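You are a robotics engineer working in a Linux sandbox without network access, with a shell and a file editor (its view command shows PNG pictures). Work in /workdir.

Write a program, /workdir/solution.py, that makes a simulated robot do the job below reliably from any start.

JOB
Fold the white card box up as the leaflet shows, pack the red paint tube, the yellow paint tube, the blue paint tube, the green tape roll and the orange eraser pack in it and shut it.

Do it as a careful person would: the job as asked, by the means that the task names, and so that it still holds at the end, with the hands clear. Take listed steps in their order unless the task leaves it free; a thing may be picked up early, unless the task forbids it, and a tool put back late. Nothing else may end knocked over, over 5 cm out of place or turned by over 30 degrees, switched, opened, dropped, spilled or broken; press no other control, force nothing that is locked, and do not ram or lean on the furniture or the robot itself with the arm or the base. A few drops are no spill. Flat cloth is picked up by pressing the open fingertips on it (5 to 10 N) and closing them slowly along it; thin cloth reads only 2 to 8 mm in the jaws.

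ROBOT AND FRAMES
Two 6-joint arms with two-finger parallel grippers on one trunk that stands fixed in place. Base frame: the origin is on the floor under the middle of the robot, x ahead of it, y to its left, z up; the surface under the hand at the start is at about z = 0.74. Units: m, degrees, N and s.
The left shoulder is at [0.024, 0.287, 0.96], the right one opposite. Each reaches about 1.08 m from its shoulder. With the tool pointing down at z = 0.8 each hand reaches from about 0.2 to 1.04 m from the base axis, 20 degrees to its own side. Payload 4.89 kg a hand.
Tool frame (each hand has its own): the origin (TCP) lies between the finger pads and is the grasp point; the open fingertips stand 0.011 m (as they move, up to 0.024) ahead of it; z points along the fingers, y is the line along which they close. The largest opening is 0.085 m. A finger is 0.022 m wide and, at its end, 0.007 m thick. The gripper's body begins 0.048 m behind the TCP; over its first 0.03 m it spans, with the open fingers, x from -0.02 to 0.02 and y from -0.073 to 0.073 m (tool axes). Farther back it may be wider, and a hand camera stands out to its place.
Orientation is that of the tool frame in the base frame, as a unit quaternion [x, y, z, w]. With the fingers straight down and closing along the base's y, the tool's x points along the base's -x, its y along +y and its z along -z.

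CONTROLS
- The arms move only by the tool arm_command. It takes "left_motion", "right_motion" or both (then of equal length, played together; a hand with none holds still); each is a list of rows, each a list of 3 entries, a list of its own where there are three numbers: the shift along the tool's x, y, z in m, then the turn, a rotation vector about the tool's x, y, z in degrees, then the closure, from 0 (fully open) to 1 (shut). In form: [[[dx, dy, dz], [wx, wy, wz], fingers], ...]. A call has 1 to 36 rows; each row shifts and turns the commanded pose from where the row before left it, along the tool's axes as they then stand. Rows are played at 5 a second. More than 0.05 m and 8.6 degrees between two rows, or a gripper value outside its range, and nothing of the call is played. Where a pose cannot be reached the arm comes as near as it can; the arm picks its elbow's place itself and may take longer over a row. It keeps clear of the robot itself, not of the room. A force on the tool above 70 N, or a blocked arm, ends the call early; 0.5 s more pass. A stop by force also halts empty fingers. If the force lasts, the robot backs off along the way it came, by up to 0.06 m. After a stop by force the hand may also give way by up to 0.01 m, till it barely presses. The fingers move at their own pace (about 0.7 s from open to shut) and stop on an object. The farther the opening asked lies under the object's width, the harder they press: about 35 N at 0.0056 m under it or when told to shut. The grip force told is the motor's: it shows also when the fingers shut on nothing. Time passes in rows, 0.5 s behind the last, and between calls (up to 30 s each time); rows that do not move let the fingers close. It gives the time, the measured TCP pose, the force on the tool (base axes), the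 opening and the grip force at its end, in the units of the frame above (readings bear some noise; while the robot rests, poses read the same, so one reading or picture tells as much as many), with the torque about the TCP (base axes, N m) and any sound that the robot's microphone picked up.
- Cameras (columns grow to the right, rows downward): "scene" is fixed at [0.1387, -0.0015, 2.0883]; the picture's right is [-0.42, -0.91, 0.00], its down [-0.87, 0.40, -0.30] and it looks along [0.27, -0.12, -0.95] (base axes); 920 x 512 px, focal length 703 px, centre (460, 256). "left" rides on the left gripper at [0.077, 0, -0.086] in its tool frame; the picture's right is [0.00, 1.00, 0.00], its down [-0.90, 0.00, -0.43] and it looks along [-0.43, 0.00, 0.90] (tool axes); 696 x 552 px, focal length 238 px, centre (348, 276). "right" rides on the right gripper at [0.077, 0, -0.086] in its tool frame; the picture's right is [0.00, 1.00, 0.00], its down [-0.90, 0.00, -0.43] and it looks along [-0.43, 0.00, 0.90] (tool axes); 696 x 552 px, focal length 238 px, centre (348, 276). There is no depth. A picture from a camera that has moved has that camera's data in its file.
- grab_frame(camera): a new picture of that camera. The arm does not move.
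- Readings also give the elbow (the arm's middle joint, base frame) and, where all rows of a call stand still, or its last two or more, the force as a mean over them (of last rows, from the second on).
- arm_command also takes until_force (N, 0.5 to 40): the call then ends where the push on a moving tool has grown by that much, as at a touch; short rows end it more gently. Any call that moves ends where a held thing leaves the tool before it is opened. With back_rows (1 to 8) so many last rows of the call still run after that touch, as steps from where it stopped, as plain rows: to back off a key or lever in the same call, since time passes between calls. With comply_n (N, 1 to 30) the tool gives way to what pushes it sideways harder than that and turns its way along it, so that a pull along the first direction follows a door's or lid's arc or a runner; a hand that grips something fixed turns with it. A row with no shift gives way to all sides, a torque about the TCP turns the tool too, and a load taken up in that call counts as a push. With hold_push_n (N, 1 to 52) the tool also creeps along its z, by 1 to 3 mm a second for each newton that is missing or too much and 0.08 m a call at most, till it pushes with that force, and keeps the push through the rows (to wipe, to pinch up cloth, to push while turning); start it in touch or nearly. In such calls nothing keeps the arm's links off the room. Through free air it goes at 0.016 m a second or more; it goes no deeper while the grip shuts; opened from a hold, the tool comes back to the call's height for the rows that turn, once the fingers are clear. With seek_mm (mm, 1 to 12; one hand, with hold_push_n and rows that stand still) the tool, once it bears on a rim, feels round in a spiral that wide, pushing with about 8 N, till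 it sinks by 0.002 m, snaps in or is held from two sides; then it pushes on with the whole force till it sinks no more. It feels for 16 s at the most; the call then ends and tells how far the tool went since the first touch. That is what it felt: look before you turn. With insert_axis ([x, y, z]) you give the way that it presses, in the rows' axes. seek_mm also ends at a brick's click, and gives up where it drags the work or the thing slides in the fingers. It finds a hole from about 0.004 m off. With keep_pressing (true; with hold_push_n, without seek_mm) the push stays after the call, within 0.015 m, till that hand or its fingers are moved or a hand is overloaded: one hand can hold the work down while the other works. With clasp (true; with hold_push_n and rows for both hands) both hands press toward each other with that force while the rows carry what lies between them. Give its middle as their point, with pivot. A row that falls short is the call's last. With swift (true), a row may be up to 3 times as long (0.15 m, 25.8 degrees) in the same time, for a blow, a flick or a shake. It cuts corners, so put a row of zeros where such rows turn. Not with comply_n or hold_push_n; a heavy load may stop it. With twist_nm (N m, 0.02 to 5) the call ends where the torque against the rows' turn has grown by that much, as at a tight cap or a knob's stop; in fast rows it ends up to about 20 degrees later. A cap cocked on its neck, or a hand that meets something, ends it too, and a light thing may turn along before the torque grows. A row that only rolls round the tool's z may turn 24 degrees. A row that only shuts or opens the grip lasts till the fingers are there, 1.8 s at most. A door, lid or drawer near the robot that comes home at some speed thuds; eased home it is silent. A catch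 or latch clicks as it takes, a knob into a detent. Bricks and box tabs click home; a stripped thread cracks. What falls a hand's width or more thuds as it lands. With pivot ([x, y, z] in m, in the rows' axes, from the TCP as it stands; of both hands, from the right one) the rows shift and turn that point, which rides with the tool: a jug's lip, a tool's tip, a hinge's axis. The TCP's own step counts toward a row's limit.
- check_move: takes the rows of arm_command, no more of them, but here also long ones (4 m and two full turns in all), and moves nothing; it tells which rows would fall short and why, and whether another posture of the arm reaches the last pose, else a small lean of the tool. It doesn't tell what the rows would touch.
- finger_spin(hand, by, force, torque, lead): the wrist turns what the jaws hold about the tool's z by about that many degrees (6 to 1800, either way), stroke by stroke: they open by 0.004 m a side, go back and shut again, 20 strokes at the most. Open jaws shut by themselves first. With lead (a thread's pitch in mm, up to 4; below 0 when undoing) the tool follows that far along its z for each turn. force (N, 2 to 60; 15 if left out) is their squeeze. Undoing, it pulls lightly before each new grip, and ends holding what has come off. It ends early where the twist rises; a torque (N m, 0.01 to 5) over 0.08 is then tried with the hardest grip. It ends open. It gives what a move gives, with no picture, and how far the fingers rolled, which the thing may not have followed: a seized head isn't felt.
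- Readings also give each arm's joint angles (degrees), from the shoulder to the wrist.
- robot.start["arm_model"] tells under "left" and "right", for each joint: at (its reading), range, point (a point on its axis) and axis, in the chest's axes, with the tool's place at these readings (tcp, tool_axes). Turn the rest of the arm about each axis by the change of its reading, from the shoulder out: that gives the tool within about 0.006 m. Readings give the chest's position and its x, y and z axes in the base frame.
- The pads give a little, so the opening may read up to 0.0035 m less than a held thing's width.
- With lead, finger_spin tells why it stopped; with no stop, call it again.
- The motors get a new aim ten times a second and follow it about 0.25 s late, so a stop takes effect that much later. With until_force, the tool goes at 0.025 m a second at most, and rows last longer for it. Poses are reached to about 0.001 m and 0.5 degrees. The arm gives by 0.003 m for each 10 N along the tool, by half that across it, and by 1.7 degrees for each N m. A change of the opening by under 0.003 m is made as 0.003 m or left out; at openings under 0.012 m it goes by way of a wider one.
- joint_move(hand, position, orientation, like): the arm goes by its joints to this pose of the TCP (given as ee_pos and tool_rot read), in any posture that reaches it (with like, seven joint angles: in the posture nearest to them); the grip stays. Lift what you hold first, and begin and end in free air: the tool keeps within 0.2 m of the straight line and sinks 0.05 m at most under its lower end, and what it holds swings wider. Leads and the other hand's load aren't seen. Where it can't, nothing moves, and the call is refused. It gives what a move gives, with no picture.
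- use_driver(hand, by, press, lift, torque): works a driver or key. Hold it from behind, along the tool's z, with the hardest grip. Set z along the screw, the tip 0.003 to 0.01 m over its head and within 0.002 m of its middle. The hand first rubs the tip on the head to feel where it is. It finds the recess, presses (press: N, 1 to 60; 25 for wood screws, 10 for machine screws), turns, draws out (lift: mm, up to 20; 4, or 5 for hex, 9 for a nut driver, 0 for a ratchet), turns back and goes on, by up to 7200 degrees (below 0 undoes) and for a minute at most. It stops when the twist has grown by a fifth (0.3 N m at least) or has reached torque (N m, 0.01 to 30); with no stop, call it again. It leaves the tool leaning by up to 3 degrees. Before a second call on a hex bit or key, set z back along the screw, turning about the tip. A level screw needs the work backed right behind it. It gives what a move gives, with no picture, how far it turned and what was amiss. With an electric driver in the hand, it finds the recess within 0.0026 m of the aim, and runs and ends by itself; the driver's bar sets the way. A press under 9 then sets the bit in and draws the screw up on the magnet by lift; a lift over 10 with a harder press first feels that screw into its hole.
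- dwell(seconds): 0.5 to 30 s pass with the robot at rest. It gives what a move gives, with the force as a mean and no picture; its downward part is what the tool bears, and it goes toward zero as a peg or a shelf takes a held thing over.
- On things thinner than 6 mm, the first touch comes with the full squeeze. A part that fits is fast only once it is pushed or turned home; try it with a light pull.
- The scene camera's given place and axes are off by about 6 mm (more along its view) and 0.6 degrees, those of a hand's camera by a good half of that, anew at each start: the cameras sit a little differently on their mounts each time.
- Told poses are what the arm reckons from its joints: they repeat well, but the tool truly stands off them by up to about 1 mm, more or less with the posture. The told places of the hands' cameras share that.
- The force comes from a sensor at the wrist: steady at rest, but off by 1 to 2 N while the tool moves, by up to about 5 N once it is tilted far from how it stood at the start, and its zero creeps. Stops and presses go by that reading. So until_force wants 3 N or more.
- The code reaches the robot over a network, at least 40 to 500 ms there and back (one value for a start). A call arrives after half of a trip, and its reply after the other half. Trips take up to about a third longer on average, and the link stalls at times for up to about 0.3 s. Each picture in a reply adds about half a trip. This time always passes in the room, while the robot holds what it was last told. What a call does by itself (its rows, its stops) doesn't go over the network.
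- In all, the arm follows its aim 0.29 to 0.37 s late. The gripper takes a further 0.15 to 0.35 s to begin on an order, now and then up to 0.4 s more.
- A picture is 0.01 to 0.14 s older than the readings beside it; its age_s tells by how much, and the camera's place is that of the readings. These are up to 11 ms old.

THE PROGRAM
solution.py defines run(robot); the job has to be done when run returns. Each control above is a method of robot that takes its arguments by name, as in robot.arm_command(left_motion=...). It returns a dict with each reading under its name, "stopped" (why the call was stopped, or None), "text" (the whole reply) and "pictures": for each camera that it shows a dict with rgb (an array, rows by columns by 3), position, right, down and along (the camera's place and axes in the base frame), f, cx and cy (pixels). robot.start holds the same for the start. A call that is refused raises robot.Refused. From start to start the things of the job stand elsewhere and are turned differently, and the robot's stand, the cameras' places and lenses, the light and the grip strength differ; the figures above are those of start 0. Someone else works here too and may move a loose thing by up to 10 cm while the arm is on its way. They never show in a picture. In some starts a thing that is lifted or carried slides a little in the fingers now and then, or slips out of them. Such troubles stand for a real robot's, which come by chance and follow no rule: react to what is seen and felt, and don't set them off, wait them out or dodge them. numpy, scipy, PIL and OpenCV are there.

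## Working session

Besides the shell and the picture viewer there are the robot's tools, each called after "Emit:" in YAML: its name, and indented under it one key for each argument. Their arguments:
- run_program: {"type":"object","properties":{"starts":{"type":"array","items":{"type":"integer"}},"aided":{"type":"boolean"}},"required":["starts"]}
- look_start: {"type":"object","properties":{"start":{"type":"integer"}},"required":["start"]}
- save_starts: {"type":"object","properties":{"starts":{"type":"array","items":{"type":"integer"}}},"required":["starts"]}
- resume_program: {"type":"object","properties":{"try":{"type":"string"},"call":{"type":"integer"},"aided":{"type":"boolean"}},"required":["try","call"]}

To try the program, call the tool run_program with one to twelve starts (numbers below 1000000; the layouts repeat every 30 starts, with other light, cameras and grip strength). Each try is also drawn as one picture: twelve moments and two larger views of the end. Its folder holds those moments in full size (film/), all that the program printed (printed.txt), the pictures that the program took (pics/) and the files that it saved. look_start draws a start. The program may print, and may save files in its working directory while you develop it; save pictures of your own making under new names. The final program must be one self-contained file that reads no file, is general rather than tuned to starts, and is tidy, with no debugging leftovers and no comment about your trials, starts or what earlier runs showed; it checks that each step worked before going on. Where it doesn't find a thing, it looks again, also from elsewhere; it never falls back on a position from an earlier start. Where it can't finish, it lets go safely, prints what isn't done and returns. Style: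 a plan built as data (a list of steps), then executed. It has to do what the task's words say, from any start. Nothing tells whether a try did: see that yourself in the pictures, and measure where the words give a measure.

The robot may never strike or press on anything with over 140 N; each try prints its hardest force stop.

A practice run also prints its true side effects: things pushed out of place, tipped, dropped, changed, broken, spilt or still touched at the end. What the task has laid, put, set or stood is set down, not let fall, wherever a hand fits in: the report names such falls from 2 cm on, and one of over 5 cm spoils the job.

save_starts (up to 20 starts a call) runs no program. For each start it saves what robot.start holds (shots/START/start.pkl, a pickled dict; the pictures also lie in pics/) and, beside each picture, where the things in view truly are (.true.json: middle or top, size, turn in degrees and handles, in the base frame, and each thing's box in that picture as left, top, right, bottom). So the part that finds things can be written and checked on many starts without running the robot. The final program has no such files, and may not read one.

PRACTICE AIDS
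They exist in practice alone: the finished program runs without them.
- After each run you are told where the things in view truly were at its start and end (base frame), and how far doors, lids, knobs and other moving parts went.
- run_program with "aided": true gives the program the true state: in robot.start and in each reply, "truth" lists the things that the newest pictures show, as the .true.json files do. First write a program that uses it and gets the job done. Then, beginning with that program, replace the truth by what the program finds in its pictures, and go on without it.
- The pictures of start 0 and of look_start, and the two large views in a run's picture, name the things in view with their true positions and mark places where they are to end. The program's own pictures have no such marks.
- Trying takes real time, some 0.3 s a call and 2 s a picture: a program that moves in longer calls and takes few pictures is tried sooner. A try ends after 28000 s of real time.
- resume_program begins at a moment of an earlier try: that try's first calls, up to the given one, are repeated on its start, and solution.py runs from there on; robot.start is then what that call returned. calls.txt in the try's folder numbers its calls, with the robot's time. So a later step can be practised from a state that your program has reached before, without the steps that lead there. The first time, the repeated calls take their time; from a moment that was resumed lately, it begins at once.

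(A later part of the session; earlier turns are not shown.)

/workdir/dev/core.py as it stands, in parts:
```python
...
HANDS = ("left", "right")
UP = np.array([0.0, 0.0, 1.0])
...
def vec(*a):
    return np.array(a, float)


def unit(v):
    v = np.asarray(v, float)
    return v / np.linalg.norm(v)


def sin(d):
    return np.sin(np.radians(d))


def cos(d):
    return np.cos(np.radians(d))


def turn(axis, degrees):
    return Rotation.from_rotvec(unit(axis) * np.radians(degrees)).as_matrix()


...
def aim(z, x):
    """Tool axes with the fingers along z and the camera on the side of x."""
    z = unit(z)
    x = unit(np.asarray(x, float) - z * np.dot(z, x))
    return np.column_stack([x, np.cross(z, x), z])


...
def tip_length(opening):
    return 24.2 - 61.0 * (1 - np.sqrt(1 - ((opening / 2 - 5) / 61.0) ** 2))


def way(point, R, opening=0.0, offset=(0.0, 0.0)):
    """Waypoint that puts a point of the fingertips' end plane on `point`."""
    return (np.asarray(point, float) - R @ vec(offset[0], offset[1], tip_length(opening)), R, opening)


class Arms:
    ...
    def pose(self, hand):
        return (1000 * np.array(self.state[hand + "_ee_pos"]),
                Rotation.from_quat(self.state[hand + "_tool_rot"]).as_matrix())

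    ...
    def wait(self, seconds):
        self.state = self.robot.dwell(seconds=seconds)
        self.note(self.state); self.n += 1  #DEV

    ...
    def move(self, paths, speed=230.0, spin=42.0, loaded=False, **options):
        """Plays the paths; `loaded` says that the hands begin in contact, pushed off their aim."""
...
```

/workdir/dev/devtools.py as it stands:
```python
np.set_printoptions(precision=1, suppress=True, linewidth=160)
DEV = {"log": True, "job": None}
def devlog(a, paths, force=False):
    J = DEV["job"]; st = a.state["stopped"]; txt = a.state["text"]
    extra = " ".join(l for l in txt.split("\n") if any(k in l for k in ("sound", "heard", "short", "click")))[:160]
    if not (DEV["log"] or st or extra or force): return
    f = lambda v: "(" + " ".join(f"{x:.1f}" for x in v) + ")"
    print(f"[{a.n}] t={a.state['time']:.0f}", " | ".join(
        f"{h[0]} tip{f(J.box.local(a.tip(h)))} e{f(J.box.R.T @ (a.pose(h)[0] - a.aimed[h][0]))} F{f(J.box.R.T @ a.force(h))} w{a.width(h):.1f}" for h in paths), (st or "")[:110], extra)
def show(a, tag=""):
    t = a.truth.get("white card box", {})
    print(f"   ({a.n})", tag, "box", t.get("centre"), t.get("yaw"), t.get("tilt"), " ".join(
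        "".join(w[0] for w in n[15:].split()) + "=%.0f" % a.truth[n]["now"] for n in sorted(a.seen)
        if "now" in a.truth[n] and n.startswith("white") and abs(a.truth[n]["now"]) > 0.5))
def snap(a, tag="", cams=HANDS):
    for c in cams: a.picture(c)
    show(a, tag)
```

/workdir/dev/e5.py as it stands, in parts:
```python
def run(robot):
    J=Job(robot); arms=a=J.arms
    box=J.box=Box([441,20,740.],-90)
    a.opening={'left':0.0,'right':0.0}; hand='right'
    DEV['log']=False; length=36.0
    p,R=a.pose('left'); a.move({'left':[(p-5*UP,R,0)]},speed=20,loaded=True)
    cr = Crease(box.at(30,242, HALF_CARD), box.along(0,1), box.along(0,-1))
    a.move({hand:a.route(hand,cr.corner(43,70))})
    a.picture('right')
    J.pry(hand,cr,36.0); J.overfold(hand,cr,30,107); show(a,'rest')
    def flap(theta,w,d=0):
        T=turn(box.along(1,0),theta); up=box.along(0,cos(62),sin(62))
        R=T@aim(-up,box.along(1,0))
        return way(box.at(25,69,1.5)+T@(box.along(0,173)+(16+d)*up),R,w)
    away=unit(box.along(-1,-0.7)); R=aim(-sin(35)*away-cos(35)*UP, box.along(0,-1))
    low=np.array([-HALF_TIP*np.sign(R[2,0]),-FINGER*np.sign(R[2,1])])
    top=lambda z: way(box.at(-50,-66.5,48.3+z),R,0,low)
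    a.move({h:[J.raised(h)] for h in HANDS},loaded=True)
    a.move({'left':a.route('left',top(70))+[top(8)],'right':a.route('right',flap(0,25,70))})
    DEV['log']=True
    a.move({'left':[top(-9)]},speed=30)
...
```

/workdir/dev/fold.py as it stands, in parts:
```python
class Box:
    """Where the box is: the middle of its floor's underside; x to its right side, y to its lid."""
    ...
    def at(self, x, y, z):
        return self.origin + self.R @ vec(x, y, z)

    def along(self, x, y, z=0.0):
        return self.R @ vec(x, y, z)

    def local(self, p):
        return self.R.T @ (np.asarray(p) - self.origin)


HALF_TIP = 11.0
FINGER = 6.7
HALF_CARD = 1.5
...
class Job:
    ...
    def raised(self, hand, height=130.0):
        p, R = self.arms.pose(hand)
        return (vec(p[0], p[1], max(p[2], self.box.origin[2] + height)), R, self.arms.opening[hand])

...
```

Emit:
resume_program:
  try: "034_start8"
  call: 168
  aided: true

```text
start 8: the program ran to its end; ended at 355 s after 19 calls; force stops 0; side effects: kit box back is still touched; kit box flap is still touched; picture: runs/036_start8/film.png
truly, at the start (base frame, m): white card box middle [0.532, -0.016, 0.741], turned -93.0 degrees; red paint tube middle [0.536, 0.268, 0.75], turned 150.0 degrees; white card box inside top [0.533, -0.016, 0.743], turned -93.0 degrees; yellow paint tube middle [0.399, 0.303, 0.75], turned -117.0 degrees; blue paint tube middle [0.766, 0.25, 0.75], turned 175.0 degrees; green tape roll middle [0.626, -0.249, 0.749], turned -163.0 degrees; orange eraser pack middle [0.704, -0.205, 0.749], turned 163.0 degrees; brass post bar middle [0.642, 0.412, 0.778], turned -90.0 degrees; leather washer middle [0.585, 0.412, 0.758], turned 90.0 degrees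; white card box right lid wing middle [0.707, -0.134, 0.741], turned to 0.0 degrees (shut 90.0, open 0.0); white card box right back ear middle [0.617, -0.14, 0.741], turned to 0.0 degrees (shut 90.0, open 0.0); leather washer middle [0.535, 0.412, 0.758], turned 90.0 degrees; fittings board middle [0.545, 0.412, 0.749], turned -90.0 degrees; white card box left back ear middle [0.629, 0.098, 0.741], turned to 0.0 degrees (shut 90.0, open 0.0); brass thumb nut middle [0.485, 0.412, 0.754], turned 90.0 degrees; white card box left side middle [0.538, 0.103, 0.741], turned to 0.0 degrees (shut 90.0, open 0.0)
truly, at the end (base frame, m): white card box middle [0.442, 0.03, 0.741], turned -88.0 degrees; red paint tube middle [0.536, 0.268, 0.75], turned 150.0 degrees; white card box inside top [0.444, 0.03, 0.743], turned -88.0 degrees; yellow paint tube middle [0.399, 0.303, 0.75], turned -117.0 degrees; blue paint tube middle [0.766, 0.25, 0.75], turned 175.0 degrees; green tape roll middle [0.626, -0.249, 0.749], turned -163.0 degrees; orange eraser pack middle [0.704, -0.205, 0.749], turned 163.0 degrees; white card box lid flap middle [0.381, 0.028, 0.815], turned to 76.9 degrees (shut 90.0, open 0.0); white card box back wall middle [0.511, 0.031, 0.764], turned to 90.4 degrees (shut 90.0, open 0.0); white card box wall top middle [0.376, 0.028, 0.787], turned to 89.9 degrees (shut 90.0, open 0.0); white card box front wall middle [0.373, 0.028, 0.764], turned to 89.4 degrees (shut 90.0, open 0.0); white card box left back ear middle [0.504, 0.102, 0.764], turned to 94.2 degrees (shut 90.0, open 0.0); white card box lid middle [0.451, 0.03, 0.808], turned to 69.7 degrees (shut 90.0, open 0.0); white card box right back ear middle [0.507, -0.04, 0.764], turned to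 95.3 degrees (shut 90.0, open 0.0); white card box left lid wing middle [0.44, 0.12, 0.794], turned to 96.4 degrees (shut 90.0, open 0.0); white card box left side middle [0.44, 0.126, 0.764], turned to 90.5 degrees (shut 90.0, open 0.0)
truly, parts that move: white card box right lid wing turns from 90 (shut) to 0 (open) degrees: 0 at the start, 0 to 96.1 on the way, 96.1 at the end; white card box right back ear turns from 90 (shut) to 0 (open) degrees: 0 at the start, 0 to 95.3 on the way, 95.3 at the end; white card box left back ear turns from 90 (shut) to 0 (open) degrees: 0 at the start, 0 to 94.2 on the way, 94.2 at the end; white card box left side turns from 90 (shut) to 0 (open) degrees: 0 at the start, 0 to 90.5 on the way, 90.5 at the end; white card box lid turns from 90 (shut) to 0 (open) degrees: 0.1 at the start, 0 to 69.7 on the way, 69.7 at the end; white card box left lid wing turns from 90 (shut) to 0 (open) degrees: 96.5 at the start, 96.4 to 96.5 on the way, 96.4 at the end; white card box back wall turns from 90 (shut) to 0 (open) degrees: -0.1 at the start, -0.1 to 90.7 on the way, 90.4 at the end; white card box lid flap turns from 90 (shut) to 0 (open) degrees: 57.9 at the start, 57.9 to 94.4 on the way, 76.9 at the end
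   (2) on flap box [0.441, 0.021, 0.742] -91.0 0 fw=91 iw=89 lbe=94 llw=96 ls=90 l=61 lf=58 rlw=96 rs=91 wt=90
   (3) holder off box [0.444, 0.03, 0.741] -88.0 0 fw=89 iw=89 lbe=94 llw=96 ls=90 l=60 lf=62 rlw=96 rs=91 wt=90
   (5) behind box [0.442, 0.03, 0.742] -89.0 0 bw=90 fw=89 iw=89 lbe=94 llw=96 ls=90 l=59 lf=66 rbe=95 wt=90
[6] t=348 r tip(0.3 -70.0 87.5) e(0.4 -0.8 0.4) F(0.2 -0.8 0.6) w0.0  
   (7) (26, 72) box [0.442, 0.03, 0.741] -89.0 0 bw=90 fw=89 iw=89 lbe=94 llw=96 ls=90 l=59 lf=76 rbe=95 wt=90
[8] t=349 r tip(0.4 -66.6 81.5) e(0.4 -0.5 0.5) F(0.4 -2.1 1.2) w0.0  
   (9) (25, 85) box [0.442, 0.03, 0.741] -88.0 0 bw=89 fw=89 iw=89 lbe=94 llw=96 l=61 lf=84 rbe=95 rlw=96 wt=90
[10] t=350 r tip(0.1 -63.9 74.5) e(0.1 -0.9 0.6) F(1.2 -2.7 1.4) w0.0  
   (11) (23, 97) box [0.442, 0.03, 0.741] -88.0 0 bw=89 fw=89 iw=89 lbe=94 llw=96 l=63 lf=90 rbe=95 rlw=96 wt=90
[12] t=352 r tip(-0.2 -63.0 66.9) e(-0.2 -0.9 0.9) F(1.4 -2.9 1.8) w0.0  
   (13) (19, 103) box [0.442, 0.03, 0.741] -89.0 0 bw=89 fw=89 iw=89 lbe=94 llw=96 l=66 lf=94 rbe=95 rlw=96 wt=90
[14] t=353 r tip(0.3 -64.5 60.9) e(0.4 -0.7 0.6) F(0.5 -2.9 1.3) w0.0  
   (15) (15, 101) box [0.442, 0.029, 0.741] -88.0 0 bw=89 fw=89 iw=89 lbe=94 llw=96 l=68 lf=94 rbe=95 rlw=96 wt=90
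[16] t=354 r tip(0.4 -65.1 58.4) e(0.5 -0.3 0.5) F(0.5 -2.4 1.1) w0.0  
   (17) (13, 99) box [0.442, 0.029, 0.741] -88.0 0 bw=89 fw=89 iw=89 lbe=94 llw=96 l=69 lf=94 rbe=95 wt=90
[18] t=355 r tip(0.4 -74.9 58.9) e(0.5 -0.2 0.3) F(1.1 -0.7 0.5) w0.0  
   (19) released box [0.442, 0.03, 0.741] -88.0 0 bw=90 fw=89 iw=89 lbe=94 llw=96 l=70 lf=77 rbe=95 wt=90
```

```bash
cd /workdir/dev
cat > e6.py <<'EOF'
def run(robot):
    J=Job(robot); arms=a=J.arms
    box=J.box=Box([440.5,21,740.],-91)
    a.opening={'left':0.0,'right':0.0}; hand='right'; W=50
    axes=lambda lean: turn(box.along(1,0),lean)@aim(-UP,box.along(1,0))
    def ridge(g,phi,r,w=W):
        H=vec(69-128.2*cos(g),46.3+128.2*sin(g)); d=vec(-cos(g-phi),sin(g-phi)); n=vec(d[1],-d[0])
        P=H+r*d+HALF_CARD*n
        lean=np.degrees(np.arcsin((r*sin(phi)+HALF_CARD*(1-cos(phi)))/W))-g if r>0 else 0
        return way(box.at(0,*P),axes(lean),w,(0,w/2))
    DEV['log']=False
    a.move({hand:[ridge(27,58,-1,w) for w in np.linspace(0,W,8)]+[ridge(27,58,-1)]*2+[ridge(27,58,23)]},speed=40); snap(a,'on flap',('right',))
    DEV['log']=True
    for g,phi,r in ((26,75,23),(24,90,23),(21,101,22),(17,103,19),(13,99,15)):
        a.move({hand:[ridge(g,phi,r)]},speed=30,loaded=True); snap(a,(g,phi),('right',))
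    for z,lean in ((58,5),(54,-2),(50,-7)):
        a.move({hand:[way(box.at(0,-65,z),axes(lean),W,(0,W/2))]},speed=30,loaded=True); snap(a,z,('right',))
    a.wait(6)
    DEV['log']=False
    a.move({hand:[way(box.at(0,-65,70),axes(0),W,(0,W/2))]},speed=20,loaded=True); snap(a,'up',('right',))
    a.move({h:[J.raised(h,220)] for h in HANDS},loaded=True,speed=80); snap(a,'clear',('right',))
    a.wait(10); snap(a,'end',('scene','right'))
EOF
cat core.py devtools.py fold.py e6.py > ../solution.py
```

```text
(no output)
```

Emit:
resume_program:
  try: "034_start8"
  call: 168
  aided: true

```text
start 8: the program ran to its end; ended at 376 s after 26 calls; force stops 0; side effects: none; picture: runs/037_start8/film.png
truly, at the start (base frame, m): white card box middle [0.532, -0.016, 0.741], turned -93.0 degrees; red paint tube middle [0.536, 0.268, 0.75], turned 150.0 degrees; white card box inside top [0.533, -0.016, 0.743], turned -93.0 degrees; yellow paint tube middle [0.399, 0.303, 0.75], turned -117.0 degrees; blue paint tube middle [0.766, 0.25, 0.75], turned 175.0 degrees; green tape roll middle [0.626, -0.249, 0.749], turned -163.0 degrees; orange eraser pack middle [0.704, -0.205, 0.749], turned 163.0 degrees; brass post bar middle [0.642, 0.412, 0.778], turned -90.0 degrees; leather washer middle [0.585, 0.412, 0.758], turned 90.0 degrees; white card box right lid wing middle [0.707, -0.134, 0.741], turned to 0.0 degrees (shut 90.0, open 0.0); white card box right back ear middle [0.617, -0.14, 0.741], turned to 0.0 degrees (shut 90.0, open 0.0); leather washer middle [0.535, 0.412, 0.758], turned 90.0 degrees; fittings board middle [0.545, 0.412, 0.749], turned -90.0 degrees; white card box left back ear middle [0.629, 0.098, 0.741],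 turned to 0.0 degrees (shut 90.0, open 0.0); brass thumb nut middle [0.485, 0.412, 0.754], turned 90.0 degrees; white card box left side middle [0.538, 0.103, 0.741], turned to 0.0 degrees (shut 90.0, open 0.0)
truly, at the end (base frame, m): white card box middle [0.405, 0.023, 0.741], turned -91.0 degrees; red paint tube middle [0.536, 0.268, 0.75], turned 150.0 degrees; white card box inside top [0.407, 0.023, 0.743], turned -91.0 degrees; yellow paint tube middle [0.399, 0.303, 0.75], turned -117.0 degrees; blue paint tube middle [0.766, 0.25, 0.75], turned 175.0 degrees; green tape roll middle [0.626, -0.249, 0.749], turned -163.0 degrees; orange eraser pack middle [0.704, -0.205, 0.749], turned 163.0 degrees; white card box lid flap middle [0.484, 0.022, 0.915], turned to 51.5 degrees (shut 90.0, open 0.0); white card box lid middle [0.501, 0.021, 0.84], turned to 41.6 degrees (shut 90.0, open 0.0); white card box left lid wing middle [0.485, 0.112, 0.842], turned to 96.0 degrees (shut 90.0, open 0.0); white card box right lid wing middle [0.483, -0.069, 0.842], turned to 95.7 degrees (shut 90.0, open 0.0); white card box wall top middle [0.339, 0.024, 0.786], turned to 94.0 degrees (shut 90.0, open 0.0); white card box left side middle [0.407, 0.119, 0.764], turned to 90.5 degrees (shut 90.0, open 0.0); white card box inner wall middle [0.343, 0.024, 0.764], turned to 85.1 degrees (shut 90.0, open 0.0); white card box front wall middle [0.336, 0.024, 0.764], turned to 89.4 degrees (shut 90.0, open 0.0); white card box right side middle [0.404, -0.073, 0.764], turned to 90.6 degrees (shut 90.0, open 0.0)
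truly, parts that move: white card box right lid wing turns from 90 (shut) to 0 (open) degrees: 0 at the start, 0 to 96.1 on the way, 95.7 at the end; white card box right back ear turns from 90 (shut) to 0 (open) degrees: 0 at the start, 0 to 95.1 on the way, 90.8 at the end; white card box left back ear turns from 90 (shut) to 0 (open) degrees: 0 at the start, 0 to 0 on the way, 0 at the end; white card box left side turns from 90 (shut) to 0 (open) degrees: 0 at the start, 0 to 90.5 on the way, 90.5 at the end; white card box lid flap turns from 90 (shut) to 0 (open) degrees: 58.1 at the start, 51.5 to 83.2 on the way, 51.5 at the end; white card box lid turns from 90 (shut) to 0 (open) degrees: 64.1 at the start, 41.6 to 73.6 on the way, 41.6 at the end; white card box left lid wing turns from 90 (shut) to 0 (open) degrees: 96.4 at the start, 96 to 96.4 on the way, 96 at the end; white card box wall top turns from 90 (shut) to 0 (open) degrees: 89.9 at the start, 89.9 to 95 on the way, 94 at the end
   (2) on flap box [0.441, 0.021, 0.742] -91.0 0 bw=91 fw=91 iw=89 llw=96 ls=90 l=62 lf=58 rlw=96 rs=91 wt=90
[3] t=344 r tip(0.1 -37.6 87.4) e(0.1 -0.1 0.5) F(1.4 -0.8 0.9) w50.0  
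   (4) (26, 75) box [0.441, 0.021, 0.742] -91.0 0 bw=89 fw=91 iw=89 llw=96 ls=90 l=66 lf=68 rlw=96 rs=91 wt=90
[5] t=345 r tip(-0.3 -34.3 80.3) e(-0.3 -0.3 -0.1) F(-0.5 -2.0 1.5) w50.0  
   (6) (24, 90) box [0.441, 0.021, 0.742] -91.0 0 bw=85 fw=91 iw=89 llw=96 ls=90 l=72 lf=73 rlw=96 rs=91 wt=90
[7] t=347 r tip(-0.2 -33.2 79.7) e(-0.2 -1.8 5.7) F(0.8 -7.7 16.2) w51.1  
   (8) (21, 101) box [0.441, 0.021, 0.741] -91.0 0 bw=84 fw=91 iw=87 llw=96 ls=90 l=73 lf=74 rlw=96 rs=91 wt=92
[9] t=348 r tip(-0.3 -34.1 78.6) e(-0.3 -2.1 10.0) F(3.5 -9.9 26.9) w53.2  
   (10) (17, 103) box [0.441, 0.021, 0.741] -91.0 0 bw=84 fw=91 iw=85 llw=96 ls=90 l=73 lf=74 rlw=96 rs=91 wt=94
[11] t=349 r tip(-0.3 -34.4 78.3) e(-0.3 -0.6 14.5) F(5.8 -10.3 38.0) w54.2  
   (12) (13, 99) box [0.442, 0.021, 0.741] -91.0 0 bw=84 fw=90 iw=85 llw=96 ls=90 l=73 lf=74 rlw=96 rs=91 wt=94
[13] t=350 r tip(-0.4 -35.4 77.5) e(-0.3 4.3 16.2) F(6.9 2.1 38.2) w56.0  
   (14) 58 box [0.442, 0.021, 0.741] -91.0 0 bw=84 fw=89 iw=84 llw=96 ls=90 l=73 lf=73 rlw=96 rs=91 wt=95
[15] t=351 r tip(-0.4 -31.2 76.9) e(-0.3 7.7 22.0) F(9.6 6.4 51.1) w59.2  
   (16) 54 box [0.442, 0.021, 0.741] -91.0 0 bw=84 fw=89 iw=84 llw=96 ls=90 l=74 lf=72 rlw=96 rs=91 wt=95
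[17] t=352 r tip(-0.6 -30.5 73.1) e(-0.5 8.9 21.7) F(7.5 14.5 47.6) w70.0  
   (18) 50 box [0.442, 0.021, 0.741] -91.0 0 bw=91 fw=89 llw=96 ls=90 l=66 lf=81 rbe=93 rlw=96 rs=91
[20] t=362 r tip(-0.5 -39.2 72.4) e(-0.5 0.7 1.8) F(-0.7 -1.7 2.6) w53.2 stopped in row 6 (right hand): the held thing left the tool; the commanded pose is now the measured one 
   (21) up box [0.442, 0.022, 0.741] -91.0 0 bw=84 fw=89 iw=85 llw=96 ls=90 l=72 lf=82 rlw=96 rs=91 wt=94
   (23) clear box [0.405, 0.023, 0.741] -91.0 0 fw=89 iw=85 llw=96 ls=90 l=42 lf=52 rlw=96 rs=91 wt=94
   (26) end box [0.405, 0.023, 0.741] -91.0 0 fw=89 iw=85 llw=96 ls=90 l=42 lf=52 rlw=96 rs=91 wt=94
```

```bash
cd /workdir/dev
python3 - <<'EOF'
s=open('e6.py').read()
s=s.replace("""    DEV['log']=True
    for g""","""    p,R=a.pose('left')
    away=unit(box.along(-1,0.8)); RA=aim(-sin(35)*away-cos(35)*UP,-away)
    stop=lambda y,z,x=-15: way(box.at(x,y,z),RA,0,np.sign(RA.T@box.along(0,-1))[:2]*(HALF_TIP,FINGER))
    a.move({'left':[(p+6*UP,R,0),(p+12*UP+box.along(-35,0),R,0)]},speed=60); show(a,'holder off')
    a.move({'left':[stop(0,70,-140),stop(90,70,-130),stop(90,32)]})
    a.move({'left':[stop(70.5,32)]},speed=30); show(a,'behind')
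    DEV['log']=True
    for g""")
s=s.replace("""    a.move({h:[J.raised""","""    a.move({'left':[stop(90,32)]},speed=30); show(a,'stop off')
    a.move({h:[J.raised""")
open('e6.py','w').write(s)
EOF
cat core.py devtools.py fold.py e6.py > ../solution.py
```

```text
(no output)
```

Emit:
resume_program:
  try: "034_start8"
  call: 168
  aided: true

```text
start 8: the program ran to its end; ended at 383 s after 30 calls; force stops 0; side effects: none; picture: runs/038_start8/film.png
truly, at the start (base frame, m): white card box middle [0.532, -0.016, 0.741], turned -93.0 degrees; red paint tube middle [0.536, 0.268, 0.75], turned 150.0 degrees; white card box inside top [0.533, -0.016, 0.743], turned -93.0 degrees; yellow paint tube middle [0.399, 0.303, 0.75], turned -117.0 degrees; blue paint tube middle [0.766, 0.25, 0.75], turned 175.0 degrees; green tape roll middle [0.626, -0.249, 0.749], turned -163.0 degrees; orange eraser pack middle [0.704, -0.205, 0.749], turned 163.0 degrees; brass post bar middle [0.642, 0.412, 0.778], turned -90.0 degrees; leather washer middle [0.585, 0.412, 0.758], turned 90.0 degrees; white card box right lid wing middle [0.707, -0.134, 0.741], turned to 0.0 degrees (shut 90.0, open 0.0); white card box right back ear middle [0.617, -0.14, 0.741], turned to 0.0 degrees (shut 90.0, open 0.0); leather washer middle [0.535, 0.412, 0.758], turned 90.0 degrees; fittings board middle [0.545, 0.412, 0.749], turned -90.0 degrees; white card box left back ear middle [0.629, 0.098, 0.741], turned to 0.0 degrees (shut 90.0, open 0.0); brass thumb nut middle [0.485, 0.412, 0.754], turned 90.0 degrees; white card box left side middle [0.538, 0.103, 0.741], turned to 0.0 degrees (shut 90.0, open 0.0)
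truly, at the end (base frame, m): white card box middle [0.441, 0.034, 0.742], turned -91.0 degrees; red paint tube middle [0.536, 0.268, 0.75], turned 150.0 degrees; white card box inside top [0.443, 0.034, 0.743], turned -91.0 degrees; yellow paint tube middle [0.399, 0.303, 0.75], turned -117.0 degrees; blue paint tube middle [0.766, 0.25, 0.75], turned 175.0 degrees; green tape roll middle [0.626, -0.249, 0.749], turned -163.0 degrees; orange eraser pack middle [0.704, -0.205, 0.749], turned 163.0 degrees; white card box wall top middle [0.375, 0.035, 0.786], turned to 94.8 degrees (shut 90.0, open 0.0); white card box lid middle [0.449, 0.034, 0.783], turned to 95.5 degrees (shut 90.0, open 0.0); white card box inner wall middle [0.379, 0.035, 0.764], turned to 84.2 degrees (shut 90.0, open 0.0); white card box front wall middle [0.372, 0.035, 0.764], turned to 89.4 degrees (shut 90.0, open 0.0); white card box back wall middle [0.512, 0.033, 0.764], turned to 87.4 degrees (shut 90.0, open 0.0); white card box lid flap middle [0.384, 0.035, 0.762], turned to 84.0 degrees (shut 90.0, open 0.0); white card box right lid wing middle [0.446, -0.056, 0.766], turned to 95.4 degrees (shut 90.0, open 0.0); white card box right side middle [0.44, -0.062, 0.764], turned to 90.4 degrees (shut 90.0, open 0.0); white card box right back ear middle [0.507, -0.037, 0.764], turned to 89.4 degrees (shut 90.0, open 0.0)
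truly, parts that move: white card box right lid wing turns from 90 (shut) to 0 (open) degrees: 0 at the start, 0 to 96.1 on the way, 95.4 at the end; white card box right back ear turns from 90 (shut) to 0 (open) degrees: 0 at the start, 0 to 112.6 on the way, 89.4 at the end; white card box left back ear turns from 90 (shut) to 0 (open) degrees: 0 at the start, 0 to 0 on the way, 0 at the end; white card box left side turns from 90 (shut) to 0 (open) degrees: 0 at the start, 0 to 90.5 on the way, 90.3 at the end; white card box lid flap turns from 90 (shut) to 0 (open) degrees: 58.1 at the start, 58.1 to 96.7 on the way, 84 at the end; white card box lid turns from 90 (shut) to 0 (open) degrees: 64.1 at the start, 62.1 to 95.5 on the way, 95.5 at the end; white card box left lid wing turns from 90 (shut) to 0 (open) degrees: 96.4 at the start, 95.7 to 96.4 on the way, 95.7 at the end; white card box wall top turns from 90 (shut) to 0 (open) degrees: 89.9 at the start, 89.9 to 94.8 on the way, 94.8 at the end
=96 ls=90 l=62 lf=58 rlw=96 rs=91 wt=90
   (3) holder off box [0.441, 0.034, 0.741] -91.0 0 bw=91 fw=89 iw=89 llw=96 ls=90 l=62 lf=59 rlw=96 rs=91 wt=90
   (5) behind box [0.441, 0.034, 0.741] -91.0 0 bw=91 fw=89 iw=89 llw=96 ls=90 l=62 lf=59 rlw=96 rs=91 wt=90
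[6] t=350 r tip(-0.2 -37.0 86.9) e(-0.2 0.5 -0.0) F(1.3 -1.7 1.2) w50.0  
   (7) (26, 75) box [0.442, 0.034, 0.741] -91.0 0 bw=90 fw=89 iw=89 llw=96 ls=90 l=64 lf=72 rbe=94 rlw=96 rs=91 wt=90
[8] t=351 r tip(-0.6 -34.2 79.8) e(-0.6 -0.1 -0.6) F(1.8 -3.1 1.5) w50.4  
   (9) (24, 90) box [0.442, 0.034, 0.741] -91.0 0 bw=90 fw=89 iw=89 llw=96 ls=90 l=66 lf=84 rbe=94 rlw=96 rs=91 wt=90
[10] t=352 r tip(-0.4 -31.8 74.4) e(-0.3 -0.7 0.4) F(0.9 -5.4 3.4) w50.8  
   (11) (21, 101) box [0.441, 0.034, 0.741] -91.0 0 bw=88 fw=89 iw=89 llw=96 l=71 lf=91 rbe=94 rfe=90 rlw=96 rs=91 wt=90
[12] t=354 r tip(-0.2 -32.3 68.8) e(-0.2 -0.7 0.6) F(0.6 -5.4 3.8) w51.1  
   (13) (17, 103) box [0.441, 0.034, 0.741] -91.0 0 bw=88 fw=89 iw=89 llw=96 ls=90 l=75 lf=91 rbe=94 rlw=96 rs=91 wt=90
[14] t=355 r tip(-0.4 -32.3 66.5) e(-0.4 1.2 3.3) F(2.3 -2.7 9.4) w51.1  
   (15) (13, 99) box [0.441, 0.034, 0.741] -91.0 0 bw=88 fw=89 iw=89 llw=96 ls=90 l=76 lf=91 rbe=94 rlw=96 rs=91 wt=90
[16] t=356 r tip(-0.5 -35.7 67.3) e(-0.4 3.7 7.1) F(0.7 0.7 1.6) w50.0 stopped in row 2 (right hand): the held thing left the tool; the commanded pose is now the measured one 
   (17) 58 box [0.439, 0.034, 0.741] -91.0 0 bw=86 fw=89 iw=89 llw=96 ls=90 l=78 lf=90 rbe=94 rlw=96 rs=91 wt=90
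[18] t=358 r tip(-1.1 -34.6 67.2) e(-1.0 4.9 13.1) F(5.0 8.8 28.9) w55.3  
   (19) 54 box [0.438, 0.035, 0.741] -91.0 0 bw=91 fw=89 llw=96 ls=90 l=73 lf=95 rbe=93 rfe=90 rlw=96 rs=91 wt=94
[20] t=360 r tip(-0.7 -32.8 65.0) e(-0.7 6.7 15.9) F(3.8 12.1 36.4) w61.2  
   (21) 50 box [0.438, 0.035, 0.741] -91.0 0 bw=92 fw=90 llw=96 ls=90 l=72 lf=97 rbe=113 rfe=90 rlw=96 rs=90 wt=95
[23] t=368 r tip(0.1 -41.0 47.2) e(0.2 1.7 -22.9) F(0.3 -0.8 1.4) w49.7 stopped in row 1 (right hand): the held thing left the tool; the commanded pose is now the measured one 
   (24) up box [0.44, 0.034, 0.741] -91.0 0 bw=87 fw=89 iw=84 l=95 lf=85 rbe=89 rfe=90 rlw=95 rs=90 wt=95
   (25) stop off box [0.441, 0.034, 0.741] -91.0 0 bw=87 fw=89 iw=84 l=96 lf=84 rbe=89 rfe=90 rlw=95 rs=90 wt=95
   (27) clear box [0.441, 0.034, 0.742] -91.0 0 bw=87 fw=89 iw=84 l=96 lf=84 rbe=89 rlw=95 rs=90 wt=95
   (30) end box [0.441, 0.034, 0.742] -91.0 0 bw=87 fw=89 iw=84 l=96 lf=84 rbe=89 rlw=95 rs=90 wt=95
```

```bash
cd /workdir/dev
cat > e6.py <<'EOF'
def run(robot):
    J=Job(robot); arms=a=J.arms
    box=J.box=Box([440.5,21,740.],-91)
    a.opening={'left':0.0,'right':0.0}; hand='right'; W=50
    axes=lambda lean: turn(box.along(1,0),lean)@aim(-UP,box.along(1,0))
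    def ridge(g,phi,r,w=W,push=0):
        H=vec(69-128.2*cos(g),46.3+128.2*sin(g)); d=vec(-cos(g-phi),sin(g-phi)); n=vec(d[1],-d[0])
        P=H+r*d+HALF_CARD*n+(push,0)
        lean=np.degrees(np.arcsin((r*sin(phi)+HALF_CARD*(1-cos(phi)))/W))-g if r>0 else 0
        return way(box.at(0,*P),axes(lean),w,(0,w/2))
    DEV['log']=False
    a.move({hand:[ridge(27,58,-1,w) for w in np.linspace(0,W,8)]+[ridge(27,58,-1)]*2+[ridge(27,58,23)]},speed=40); snap(a,'on flap',('right',))
    p,R=a.pose('left')
    away=unit(box.along(-1,0.8)); RA=aim(-sin(35)*away-cos(35)*UP,-away)
    stop=lambda y,z,x=-15: way(box.at(x,y,z),RA,0,np.sign(RA.T@box.along(0,-1))[:2]*(HALF_TIP,FINGER))
    a.move({'left':[(p+8*UP,R,0)]},speed=60); devlog(a,['left'],True); show(a,'holder off')
    a.move({'left':[(p+12*UP+box.along(-35,0),R,0)]},speed=60); show(a,'holder off')
    a.move({'left':[stop(0,70,-140),stop(90,70,-130),stop(90,32)]})
    a.move({'left':[stop(70.5,32)]},speed=30); show(a,'behind')
    DEV['log']=True
    for g,phi,r,push in ((25,85,23,3),(23,103,22,5),(20,106,22,5),(16,104,22,5),(13,101,21,5)):
        a.move({hand:[ridge(g,phi,r,push=push)]},speed=30,loaded=True); snap(a,(g,phi),('right',))
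    p,R,w=ridge(13,101,21,push=3); rear=p+R@vec(0,-W/2,tip_length(W))
    a.move({hand:[way(rear,R,w,(0,-w/2)) for w in np.linspace(W,76,8)]+[way(rear,R,76,(0,-38))]*2},loaded=True); snap(a,'open',('right',))
    y=box.local(rear)[1]
    for z in (52,48,45):
        a.move({hand:[way(box.at(0,y-1,z),axes(0),76,(0,-38))]},speed=30,loaded=True); snap(a,z,('right',))
    a.wait(6)
    DEV['log']=False
    a.move({hand:[way(box.at(0,y-1,70),axes(0),76,(0,-38))]},speed=20,loaded=True); snap(a,'up',('right',))
    a.move({'left':[stop(90,32)]},speed=30); show(a,'stop off')
    a.move({h:[J.raised(h,220)] for h in HANDS},loaded=True,speed=80); snap(a,'clear',('right',))
    a.wait(30); snap(a,'end',('scene','right'))
EOF
cat core.py devtools.py fold.py e6.py > ../solution.py
```

```text
(no output)
```

Emit:
resume_program:
  try: "034_start8"
  call: 168
  aided: true

```text
start 8: the program ran to its end; ended at 405 s after 33 calls; force stops 0; side effects: none; picture: runs/039_start8/film.png
truly, at the start (base frame, m): white card box middle [0.532, -0.016, 0.741], turned -93.0 degrees; red paint tube middle [0.536, 0.268, 0.75], turned 150.0 degrees; white card box inside top [0.533, -0.016, 0.743], turned -93.0 degrees; yellow paint tube middle [0.399, 0.303, 0.75], turned -117.0 degrees; blue paint tube middle [0.766, 0.25, 0.75], turned 175.0 degrees; green tape roll middle [0.626, -0.249, 0.749], turned -163.0 degrees; orange eraser pack middle [0.704, -0.205, 0.749], turned 163.0 degrees; brass post bar middle [0.642, 0.412, 0.778], turned -90.0 degrees; leather washer middle [0.585, 0.412, 0.758], turned 90.0 degrees; white card box right lid wing middle [0.707, -0.134, 0.741], turned to 0.0 degrees (shut 90.0, open 0.0); white card box right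 back ear middle [0.617, -0.14, 0.741], turned to 0.0 degrees (shut 90.0, open 0.0); leather washer middle [0.535, 0.412, 0.758], turned 90.0 degrees; fittings board middle [0.545, 0.412, 0.749], turned -90.0 degrees; white card box left back ear middle [0.629, 0.098, 0.741], turned to 0.0 degrees (shut 90.0, open 0.0); brass thumb nut middle [0.485, 0.412, 0.754], turned 90.0 degrees; white card box left side middle [0.538, 0.103, 0.741], turned to 0.0 degrees (shut 90.0, open 0.0)
truly, at the end (base frame, m): white card box middle [0.419, 0.024, 0.741], turned -91.0 degrees; red paint tube middle [0.536, 0.268, 0.75], turned 150.0 degrees; white card box inside top [0.421, 0.024, 0.743], turned -91.0 degrees; yellow paint tube middle [0.399, 0.303, 0.75], turned -117.0 degrees; blue paint tube middle [0.766, 0.25, 0.75], turned 175.0 degrees; green tape roll middle [0.626, -0.249, 0.749], turned -163.0 degrees; orange eraser pack middle [0.704, -0.205, 0.749], turned 163.0 degrees; white card box lid flap middle [0.47, 0.024, 0.916], turned to 8.8 degrees (shut 90.0, open 0.0); white card box lid middle [0.497, 0.023, 0.838], turned to 55.3 degrees (shut 90.0, open 0.0); white card box left lid wing middle [0.481, 0.114, 0.836], turned to 95.2 degrees (shut 90.0, open 0.0); white card box right lid wing middle [0.479, -0.067, 0.836], turned to 94.9 degrees (shut 90.0, open 0.0); white card box wall top middle [0.353, 0.025, 0.787], turned to 90.0 degrees (shut 90.0, open 0.0); white card box inner wall middle [0.357, 0.025, 0.764], turned to 89.1 degrees (shut 90.0, open 0.0); white card box front wall middle [0.35, 0.025, 0.764], turned to 89.3 degrees (shut 90.0, open 0.0); white card box back wall middle [0.502, 0.023, 0.759], turned to 51.9 degrees (shut 90.0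, open 0.0); white card box left back ear middle [0.486, 0.094, 0.764], turned to 88.7 degrees (shut 90.0, open 0.0)
truly, parts that move: white card box right lid wing turns from 90 (shut) to 0 (open) degrees: 0 at the start, 0 to 96.1 on the way, 94.9 at the end; white card box right back ear turns from 90 (shut) to 0 (open) degrees: 0 at the start, 0 to 94.3 on the way, 89.3 at the end; white card box left back ear turns from 90 (shut) to 0 (open) degrees: 0 at the start, 0 to 88.7 on the way, 88.7 at the end; white card box left side turns from 90 (shut) to 0 (open) degrees: 0 at the start, 0 to 90.5 on the way, 90.5 at the end; white card box lid flap turns from 90 (shut) to 0 (open) degrees: 58.1 at the start, -10 to 107.7 on the way, 8.8 at the end; white card box lid turns from 90 (shut) to 0 (open) degrees: 64.1 at the start, 55.3 to 92 on the way, 55.3 at the end; white card box left lid wing turns from 90 (shut) to 0 (open) degrees: 96.4 at the start, 95.2 to 96.4 on the way, 95.2 at the end; white card box wall top turns from 90 (shut) to 0 (open) degrees: 89.9 at the start, 89.9 to 90 on the way, 90 at the end
x [0.44, 0.024, 0.741] -91.0 0 bw=91 fw=89 iw=89 llw=96 ls=90 l=62 lf=58 rlw=96 rs=91 wt=90
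   (6) behind box [0.44, 0.024, 0.741] -91.0 0 bw=91 fw=89 iw=89 llw=96 ls=90 l=62 lf=58 rlw=96 rs=91 wt=90
[7] t=350 r tip(0.4 -32.1 83.5) e(0.4 -0.1 0.3) F(1.8 -3.4 2.0) w50.4  
   (8) (25, 85) box [0.441, 0.024, 0.741] -91.0 0 bw=90 fw=89 iw=89 llw=96 ls=90 l=65 lf=86 rlw=96 rs=91 wt=90
[9] t=351 r tip(0.2 -25.5 77.3) e(0.2 -1.1 0.2) F(1.5 -4.6 1.8) w50.4  
   (10) (23, 103) box [0.441, 0.024, 0.741] -91.0 0 bw=89 fw=89 iw=89 llw=96 ls=90 l=67 lf=105 rlw=96 rs=91 wt=90
[11] t=352 r tip(-0.0 -26.4 71.7) e(0.0 -1.6 0.1) F(1.6 -3.8 1.8) w50.4  
   (12) (20, 106) box [0.441, 0.024, 0.741] -91.0 0 bw=88 fw=89 iw=89 llw=96 ls=90 l=71 lf=108 rlw=96 rs=91 wt=90
[13] t=354 r tip(0.1 -28.2 65.5) e(0.2 -1.1 0.6) F(1.3 -3.5 1.5) w50.4  
   (14) (16, 104) box [0.441, 0.024, 0.741] -91.0 0 bw=88 fw=89 iw=89 llw=96 ls=90 l=75 lf=106 rlw=96 rs=91 wt=90
[15] t=355 r tip(0.0 -29.4 60.8) e(0.1 -0.6 0.7) F(1.0 -3.7 1.1) w50.4  
   (16) (13, 101) box [0.441, 0.024, 0.741] -91.0 0 bw=88 fw=89 iw=89 llw=96 ls=90 l=77 lf=105 rbe=94 rlw=96 rs=91 wt=90
[17] t=358 r tip(-0.0 -43.9 57.9) e(0.0 -0.4 0.5) F(-0.0 0.1 2.2) w77.3  
   (18) open box [0.439, 0.024, 0.741] -91.0 0 bw=90 fw=89 llw=96 ls=90 l=75 lf=61 rbe=94 rlw=96 rs=91 wt=90
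[19] t=359 r tip(-0.5 -46.6 59.9) e(-0.5 -1.6 5.2) F(1.3 -11.4 11.8) w83.6  
   (20) 52 box [0.439, 0.024, 0.748] -91.0 5 bw=87 fw=89 iw=89 llw=95 ls=90 l=90 lf=12 rbe=89 rlw=95 rs=91 wt=90
[21] t=361 r tip(0.3 -49.9 48.8) e(0.3 -4.3 -0.0) F(2.9 -13.1 4.8) w78.4  
   (22) 48 box [0.444, 0.024, 0.741] -90.0 0 bw=87 fw=89 iw=89 llw=95 ls=90 l=92 lf=-10 rbe=89 rlw=95 rs=91 wt=90
[23] t=362 r tip(0.3 -49.4 48.4) e(0.3 -3.9 2.4) F(4.3 -14.2 9.9) w79.1  
   (24) 45 box [0.444, 0.024, 0.741] -90.0 0 bw=87 fw=89 iw=89 llw=95 ls=90 l=92 lf=-9 rbe=89 rlw=95 rs=91 wt=90
[26] t=370 r tip(0.0 -50.1 57.0) e(-0.0 -4.5 -13.2) F(0.6 -2.5 0.8) w76.6 stopped in row 4 (right hand): the held thing left the tool; the commanded pose is now the measured one 
   (27) up box [0.444, 0.024, 0.742] -90.0 0 bw=87 fw=89 iw=89 llw=95 ls=90 l=87 lf=1 rbe=89 rlw=95 rs=91 wt=90
   (28) stop off box [0.445, 0.024, 0.741] -90.0 0 bw=87 fw=89 iw=89 llw=95 ls=90 l=87 lf=2 rbe=89 rlw=95 rs=91 wt=90
   (30) clear box [0.419, 0.024, 0.741] -91.0 0 bw=52 fw=89 iw=89 lbe=89 llw=95 l=55 lf=9 rlw=95 wt=90
   (33) end box [0.419, 0.024, 0.741] -91.0 0 bw=52 fw=89 iw=89 lbe=89 llw=95 l=55 lf=9 rlw=95 wt=90
```

```bash
cd /workdir; head -8 runs/039_start8/printed.txt
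```

```text
   (2) on flap box [0.441, 0.021, 0.742] -91.0 0 bw=91 fw=91 iw=89 llw=96 ls=90 l=62 lf=58 rlw=96 rs=91 wt=90
[3] t=343 l tip(-79.8 -66.6 53.7) e(0.1 -1.0 -7.9) F(-2.9 0.5 8.2) w0.0  
   (3) holder off box [0.441, 0.021, 0.742] -91.0 0 bw=91 fw=89 iw=89 llw=96 ls=90 l=62 lf=58 rlw=96 rs=91 wt=90
   (4) holder off box [0.44, 0.024, 0.741] -91.0 0 bw=91 fw=89 iw=89 llw=96 ls=90 l=62 lf=58 rlw=96 rs=91 wt=90
   (6) behind box [0.44, 0.024, 0.741] -91.0 0 bw=91 fw=89 iw=89 llw=96 ls=90 l=62 lf=58 rlw=96 rs=91 wt=90
[7] t=350 r tip(0.4 -32.1 83.5) e(0.4 -0.1 0.3) F(1.8 -3.4 2.0) w50.4  
   (8) (25, 85) box [0.441, 0.024, 0.741] -91.0 0 bw=90 fw=89 iw=89 llw=96 ls=90 l=65 lf=86 rlw=96 rs=91 wt=90
[9] t=351 r tip(0.2 -25.5 77.3) e(0.2 -1.1 0.2) F(1.5 -4.6 1.8) w50.4  
```

```bash
cd /workdir/dev
cat > e6.py <<'EOF'
def run(robot):
    J=Job(robot); arms=a=J.arms
    box=J.box=Box([440.5,21,740.],-91)
    W=50; a.opening={'left':0.0,'right':W}; hand='right'
    axes=lambda lean: turn(box.along(1,0),lean)@aim(-UP,box.along(1,0))
    def ridge(g,phi,r,w=W,push=0):
        H=vec(69-128.2*cos(g),46.3+128.2*sin(g)); d=vec(-cos(g-phi),sin(g-phi)); n=vec(d[1],-d[0])
        P=H+r*d+HALF_CARD*n+(push,0)
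        lean=np.degrees(np.arcsin((r*sin(phi)+HALF_CARD*(1-cos(phi)))/W))-g if r>0 else 0
        return way(box.at(0,*P),axes(lean),w,(0,w/2))
    away=unit(box.along(-1,0.8)); RA=aim(-sin(35)*away-cos(35)*UP,-away)
    stop=lambda y,z,x=-15: way(box.at(x,y,z),RA,0,np.sign(RA.T@box.along(0,-1))[:2]*(HALF_TIP,FINGER))
    DEV['log']=True
    path=[ridge(g,phi,r,push=push) for g,phi,r,push in ((25,85,23,3),(23,103,22,5),(20,106,22,5),(16,104,22,5),(12,101,19,4))]
    a.move({hand:path},speed=30); snap(a,'in',('right',))
    a.move({hand:[ridge(8.5,97,13,push=1)]},speed=30,loaded=True); snap(a,8.5,('right',))
    for z,lean in ((52,-1),(52,-5),(51.5,-8)):
        a.move({hand:[way(box.at(0,-63.5,z),axes(lean),W,(0,W/2))]},speed=30,loaded=True); snap(a,lean,('right',))
    a.wait(6)
    DEV['log']=False
    p,R=a.pose(hand)
    a.move({hand:[(p+20*UP,R,W)]},speed=20,loaded=True); snap(a,'up',('right',))
    a.move({'left':[stop(90,32)]},speed=30); show(a,'stop off')
    a.move({h:[J.raised(h,220)] for h in HANDS},loaded=True,speed=80); snap(a,'clear',('right',))
    a.wait(30); snap(a,'end',('scene','right'))
EOF
cat core.py devtools.py fold.py e6.py > ../solution.py
```

```text
(no output)
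```

Emit:
resume_program:
  try: "039_start8"
  call: 174
  aided: true

```text
start 8: the program ran to its end; ended at 401 s after 19 calls; force stops 0; side effects: none; picture: runs/040_start8/film.png
truly, at the start (base frame, m): white card box middle [0.532, -0.016, 0.741], turned -93.0 degrees; red paint tube middle [0.536, 0.268, 0.75], turned 150.0 degrees; white card box inside top [0.533, -0.016, 0.743], turned -93.0 degrees; yellow paint tube middle [0.399, 0.303, 0.75], turned -117.0 degrees; blue paint tube middle [0.766, 0.25, 0.75], turned 175.0 degrees; green tape roll middle [0.626, -0.249, 0.749], turned -163.0 degrees; orange eraser pack middle [0.704, -0.205, 0.749], turned 163.0 degrees; brass post bar middle [0.642, 0.412, 0.778], turned -90.0 degrees; leather washer middle [0.585, 0.412, 0.758], turned 90.0 degrees; white card box right lid wing middle [0.707, -0.134, 0.741], turned to 0.0 degrees (shut 90.0, open 0.0); white card box right back ear middle [0.617, -0.14, 0.741], turned to 0.0 degrees (shut 90.0, open 0.0); leather washer middle [0.535, 0.412, 0.758], turned 90.0 degrees; fittings board middle [0.545, 0.412, 0.749], turned -90.0 degrees; white card box left back ear middle [0.629, 0.098, 0.741], turned to 0.0 degrees (shut 90.0, open 0.0); brass thumb nut middle [0.485, 0.412, 0.754], turned 90.0 degrees; white card box left side middle [0.538, 0.103, 0.741], turned to 0.0 degrees (shut 90.0, open 0.0)
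truly, at the end (base frame, m): white card box middle [0.437, 0.024, 0.741], turned -91.0 degrees; red paint tube middle [0.536, 0.268, 0.75], turned 150.0 degrees; white card box inside top [0.438, 0.024, 0.743], turned -91.0 degrees; yellow paint tube middle [0.399, 0.303, 0.75], turned -117.0 degrees; blue paint tube middle [0.766, 0.25, 0.75], turned 175.0 degrees; green tape roll middle [0.626, -0.249, 0.749], turned -163.0 degrees; orange eraser pack middle [0.704, -0.205, 0.749], turned 163.0 degrees; white card box wall top middle [0.37, 0.025, 0.787], turned to 90.0 degrees (shut 90.0, open 0.0); white card box lid middle [0.443, 0.024, 0.784], turned to 95.1 degrees (shut 90.0, open 0.0); white card box inner wall middle [0.374, 0.025, 0.764], turned to 89.1 degrees (shut 90.0, open 0.0); white card box lid flap middle [0.379, 0.025, 0.762], turned to 84.5 degrees (shut 90.0, open 0.0); white card box front wall middle [0.367, 0.025, 0.764], turned to 89.3 degrees (shut 90.0, open 0.0); white card box back wall middle [0.507, 0.023, 0.764], turned to 87.5 degrees (shut 90.0, open 0.0); white card box right lid wing middle [0.44, -0.067, 0.767], turned to 96.0 degrees (shut 90.0, open 0.0); white card box left lid wing middle [0.443, 0.114, 0.767], turned to 96.3 degrees (shut 90.0, open 0.0); white card box right side middle [0.435, -0.073, 0.764], turned to 90.6 degrees (shut 90.0, open 0.0)
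truly, parts that move: white card box right lid wing turns from 90 (shut) to 0 (open) degrees: 0 at the start, 0 to 96.1 on the way, 96 at the end; white card box right back ear turns from 90 (shut) to 0 (open) degrees: 0 at the start, 0 to 94.3 on the way, 90.8 at the end; white card box left back ear turns from 90 (shut) to 0 (open) degrees: 0 at the start, 0 to 0 on the way, 0 at the end; white card box left side turns from 90 (shut) to 0 (open) degrees: 0 at the start, 0 to 90.5 on the way, 90.5 at the end; white card box lid flap turns from 90 (shut) to 0 (open) degrees: 58.1 at the start, 58.1 to 105.5 on the way, 84.5 at the end; white card box lid turns from 90 (shut) to 0 (open) degrees: 64.1 at the start, 61.6 to 95.1 on the way, 95.1 at the end; white card box left lid wing turns from 90 (shut) to 0 (open) degrees: 96.4 at the start, 96.3 to 96.4 on the way, 96.3 at the end; white card box wall top turns from 90 (shut) to 0 (open) degrees: 89.9 at the start, 89.9 to 90 on the way, 90 at the end
[1] t=352 r tip(0.1 -29.5 60.5) e(-0.0 0.2 1.0) F(1.7 -2.5 3.1) w51.1  
   (2) in box [0.441, 0.024, 0.741] -91.0 0 bw=89 fw=89 iw=89 llw=96 ls=90 l=76 lf=106 rlw=96 rs=91 wt=90
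[3] t=353 r tip(0.0 -32.5 57.0) e(-0.1 1.2 0.7) F(1.4 -0.4 3.1) w51.4  
   (4) 8.5 box [0.441, 0.024, 0.741] -91.0 0 bw=91 fw=89 iw=89 llw=96 ls=90 l=79 lf=101 rbe=94 rlw=96 rs=91 wt=90
[5] t=354 r tip(0.1 -37.3 51.5) e(-0.1 1.0 -0.1) F(1.2 0.5 1.8) w50.0 stopped in row 2 (right hand): the held thing left the tool; the commanded pose is now the measured one 
   (6) -1 box [0.438, 0.024, 0.741] -91.0 0 bw=90 fw=89 iw=89 llw=96 ls=90 l=88 lf=92 rbe=94 rlw=96 rs=91 wt=90
[7] t=355 r tip(0.0 -39.1 50.6) e(0.1 -0.5 0.8) F(0.3 0.2 0.4) w50.0  
   (8) -5 box [0.437, 0.024, 0.741] -91.0 0 bw=88 fw=89 iw=89 llw=96 l=92 lf=88 rbe=94 rfe=90 rlw=96 wt=90
[9] t=356 r tip(0.6 -39.1 48.7) e(0.6 -0.3 0.7) F(0.1 0.3 0.2) w50.0  
   (10) -8 box [0.437, 0.024, 0.741] -91.0 0 bw=88 fw=89 iw=89 l=95 lf=84 rbe=92 rfe=90 rlw=96 rs=91 wt=90
   (13) up box [0.437, 0.024, 0.741] -91.0 0 bw=88 fw=89 iw=89 llw=96 l=95 lf=84 rbe=91 rlw=96 rs=91 wt=90
   (14) stop off box [0.437, 0.024, 0.741] -91.0 0 bw=88 fw=89 iw=89 llw=96 l=95 lf=84 rbe=91 rlw=96 rs=91 wt=90
   (16) clear box [0.437, 0.024, 0.741] -91.0 0 bw=88 fw=89 iw=89 llw=96 l=95 lf=84 rlw=96 rs=91 wt=90
   (19) end box [0.437, 0.024, 0.741] -91.0 0 bw=88 fw=89 iw=89 llw=96 l=95 lf=84 rlw=96 rs=91 wt=90
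```

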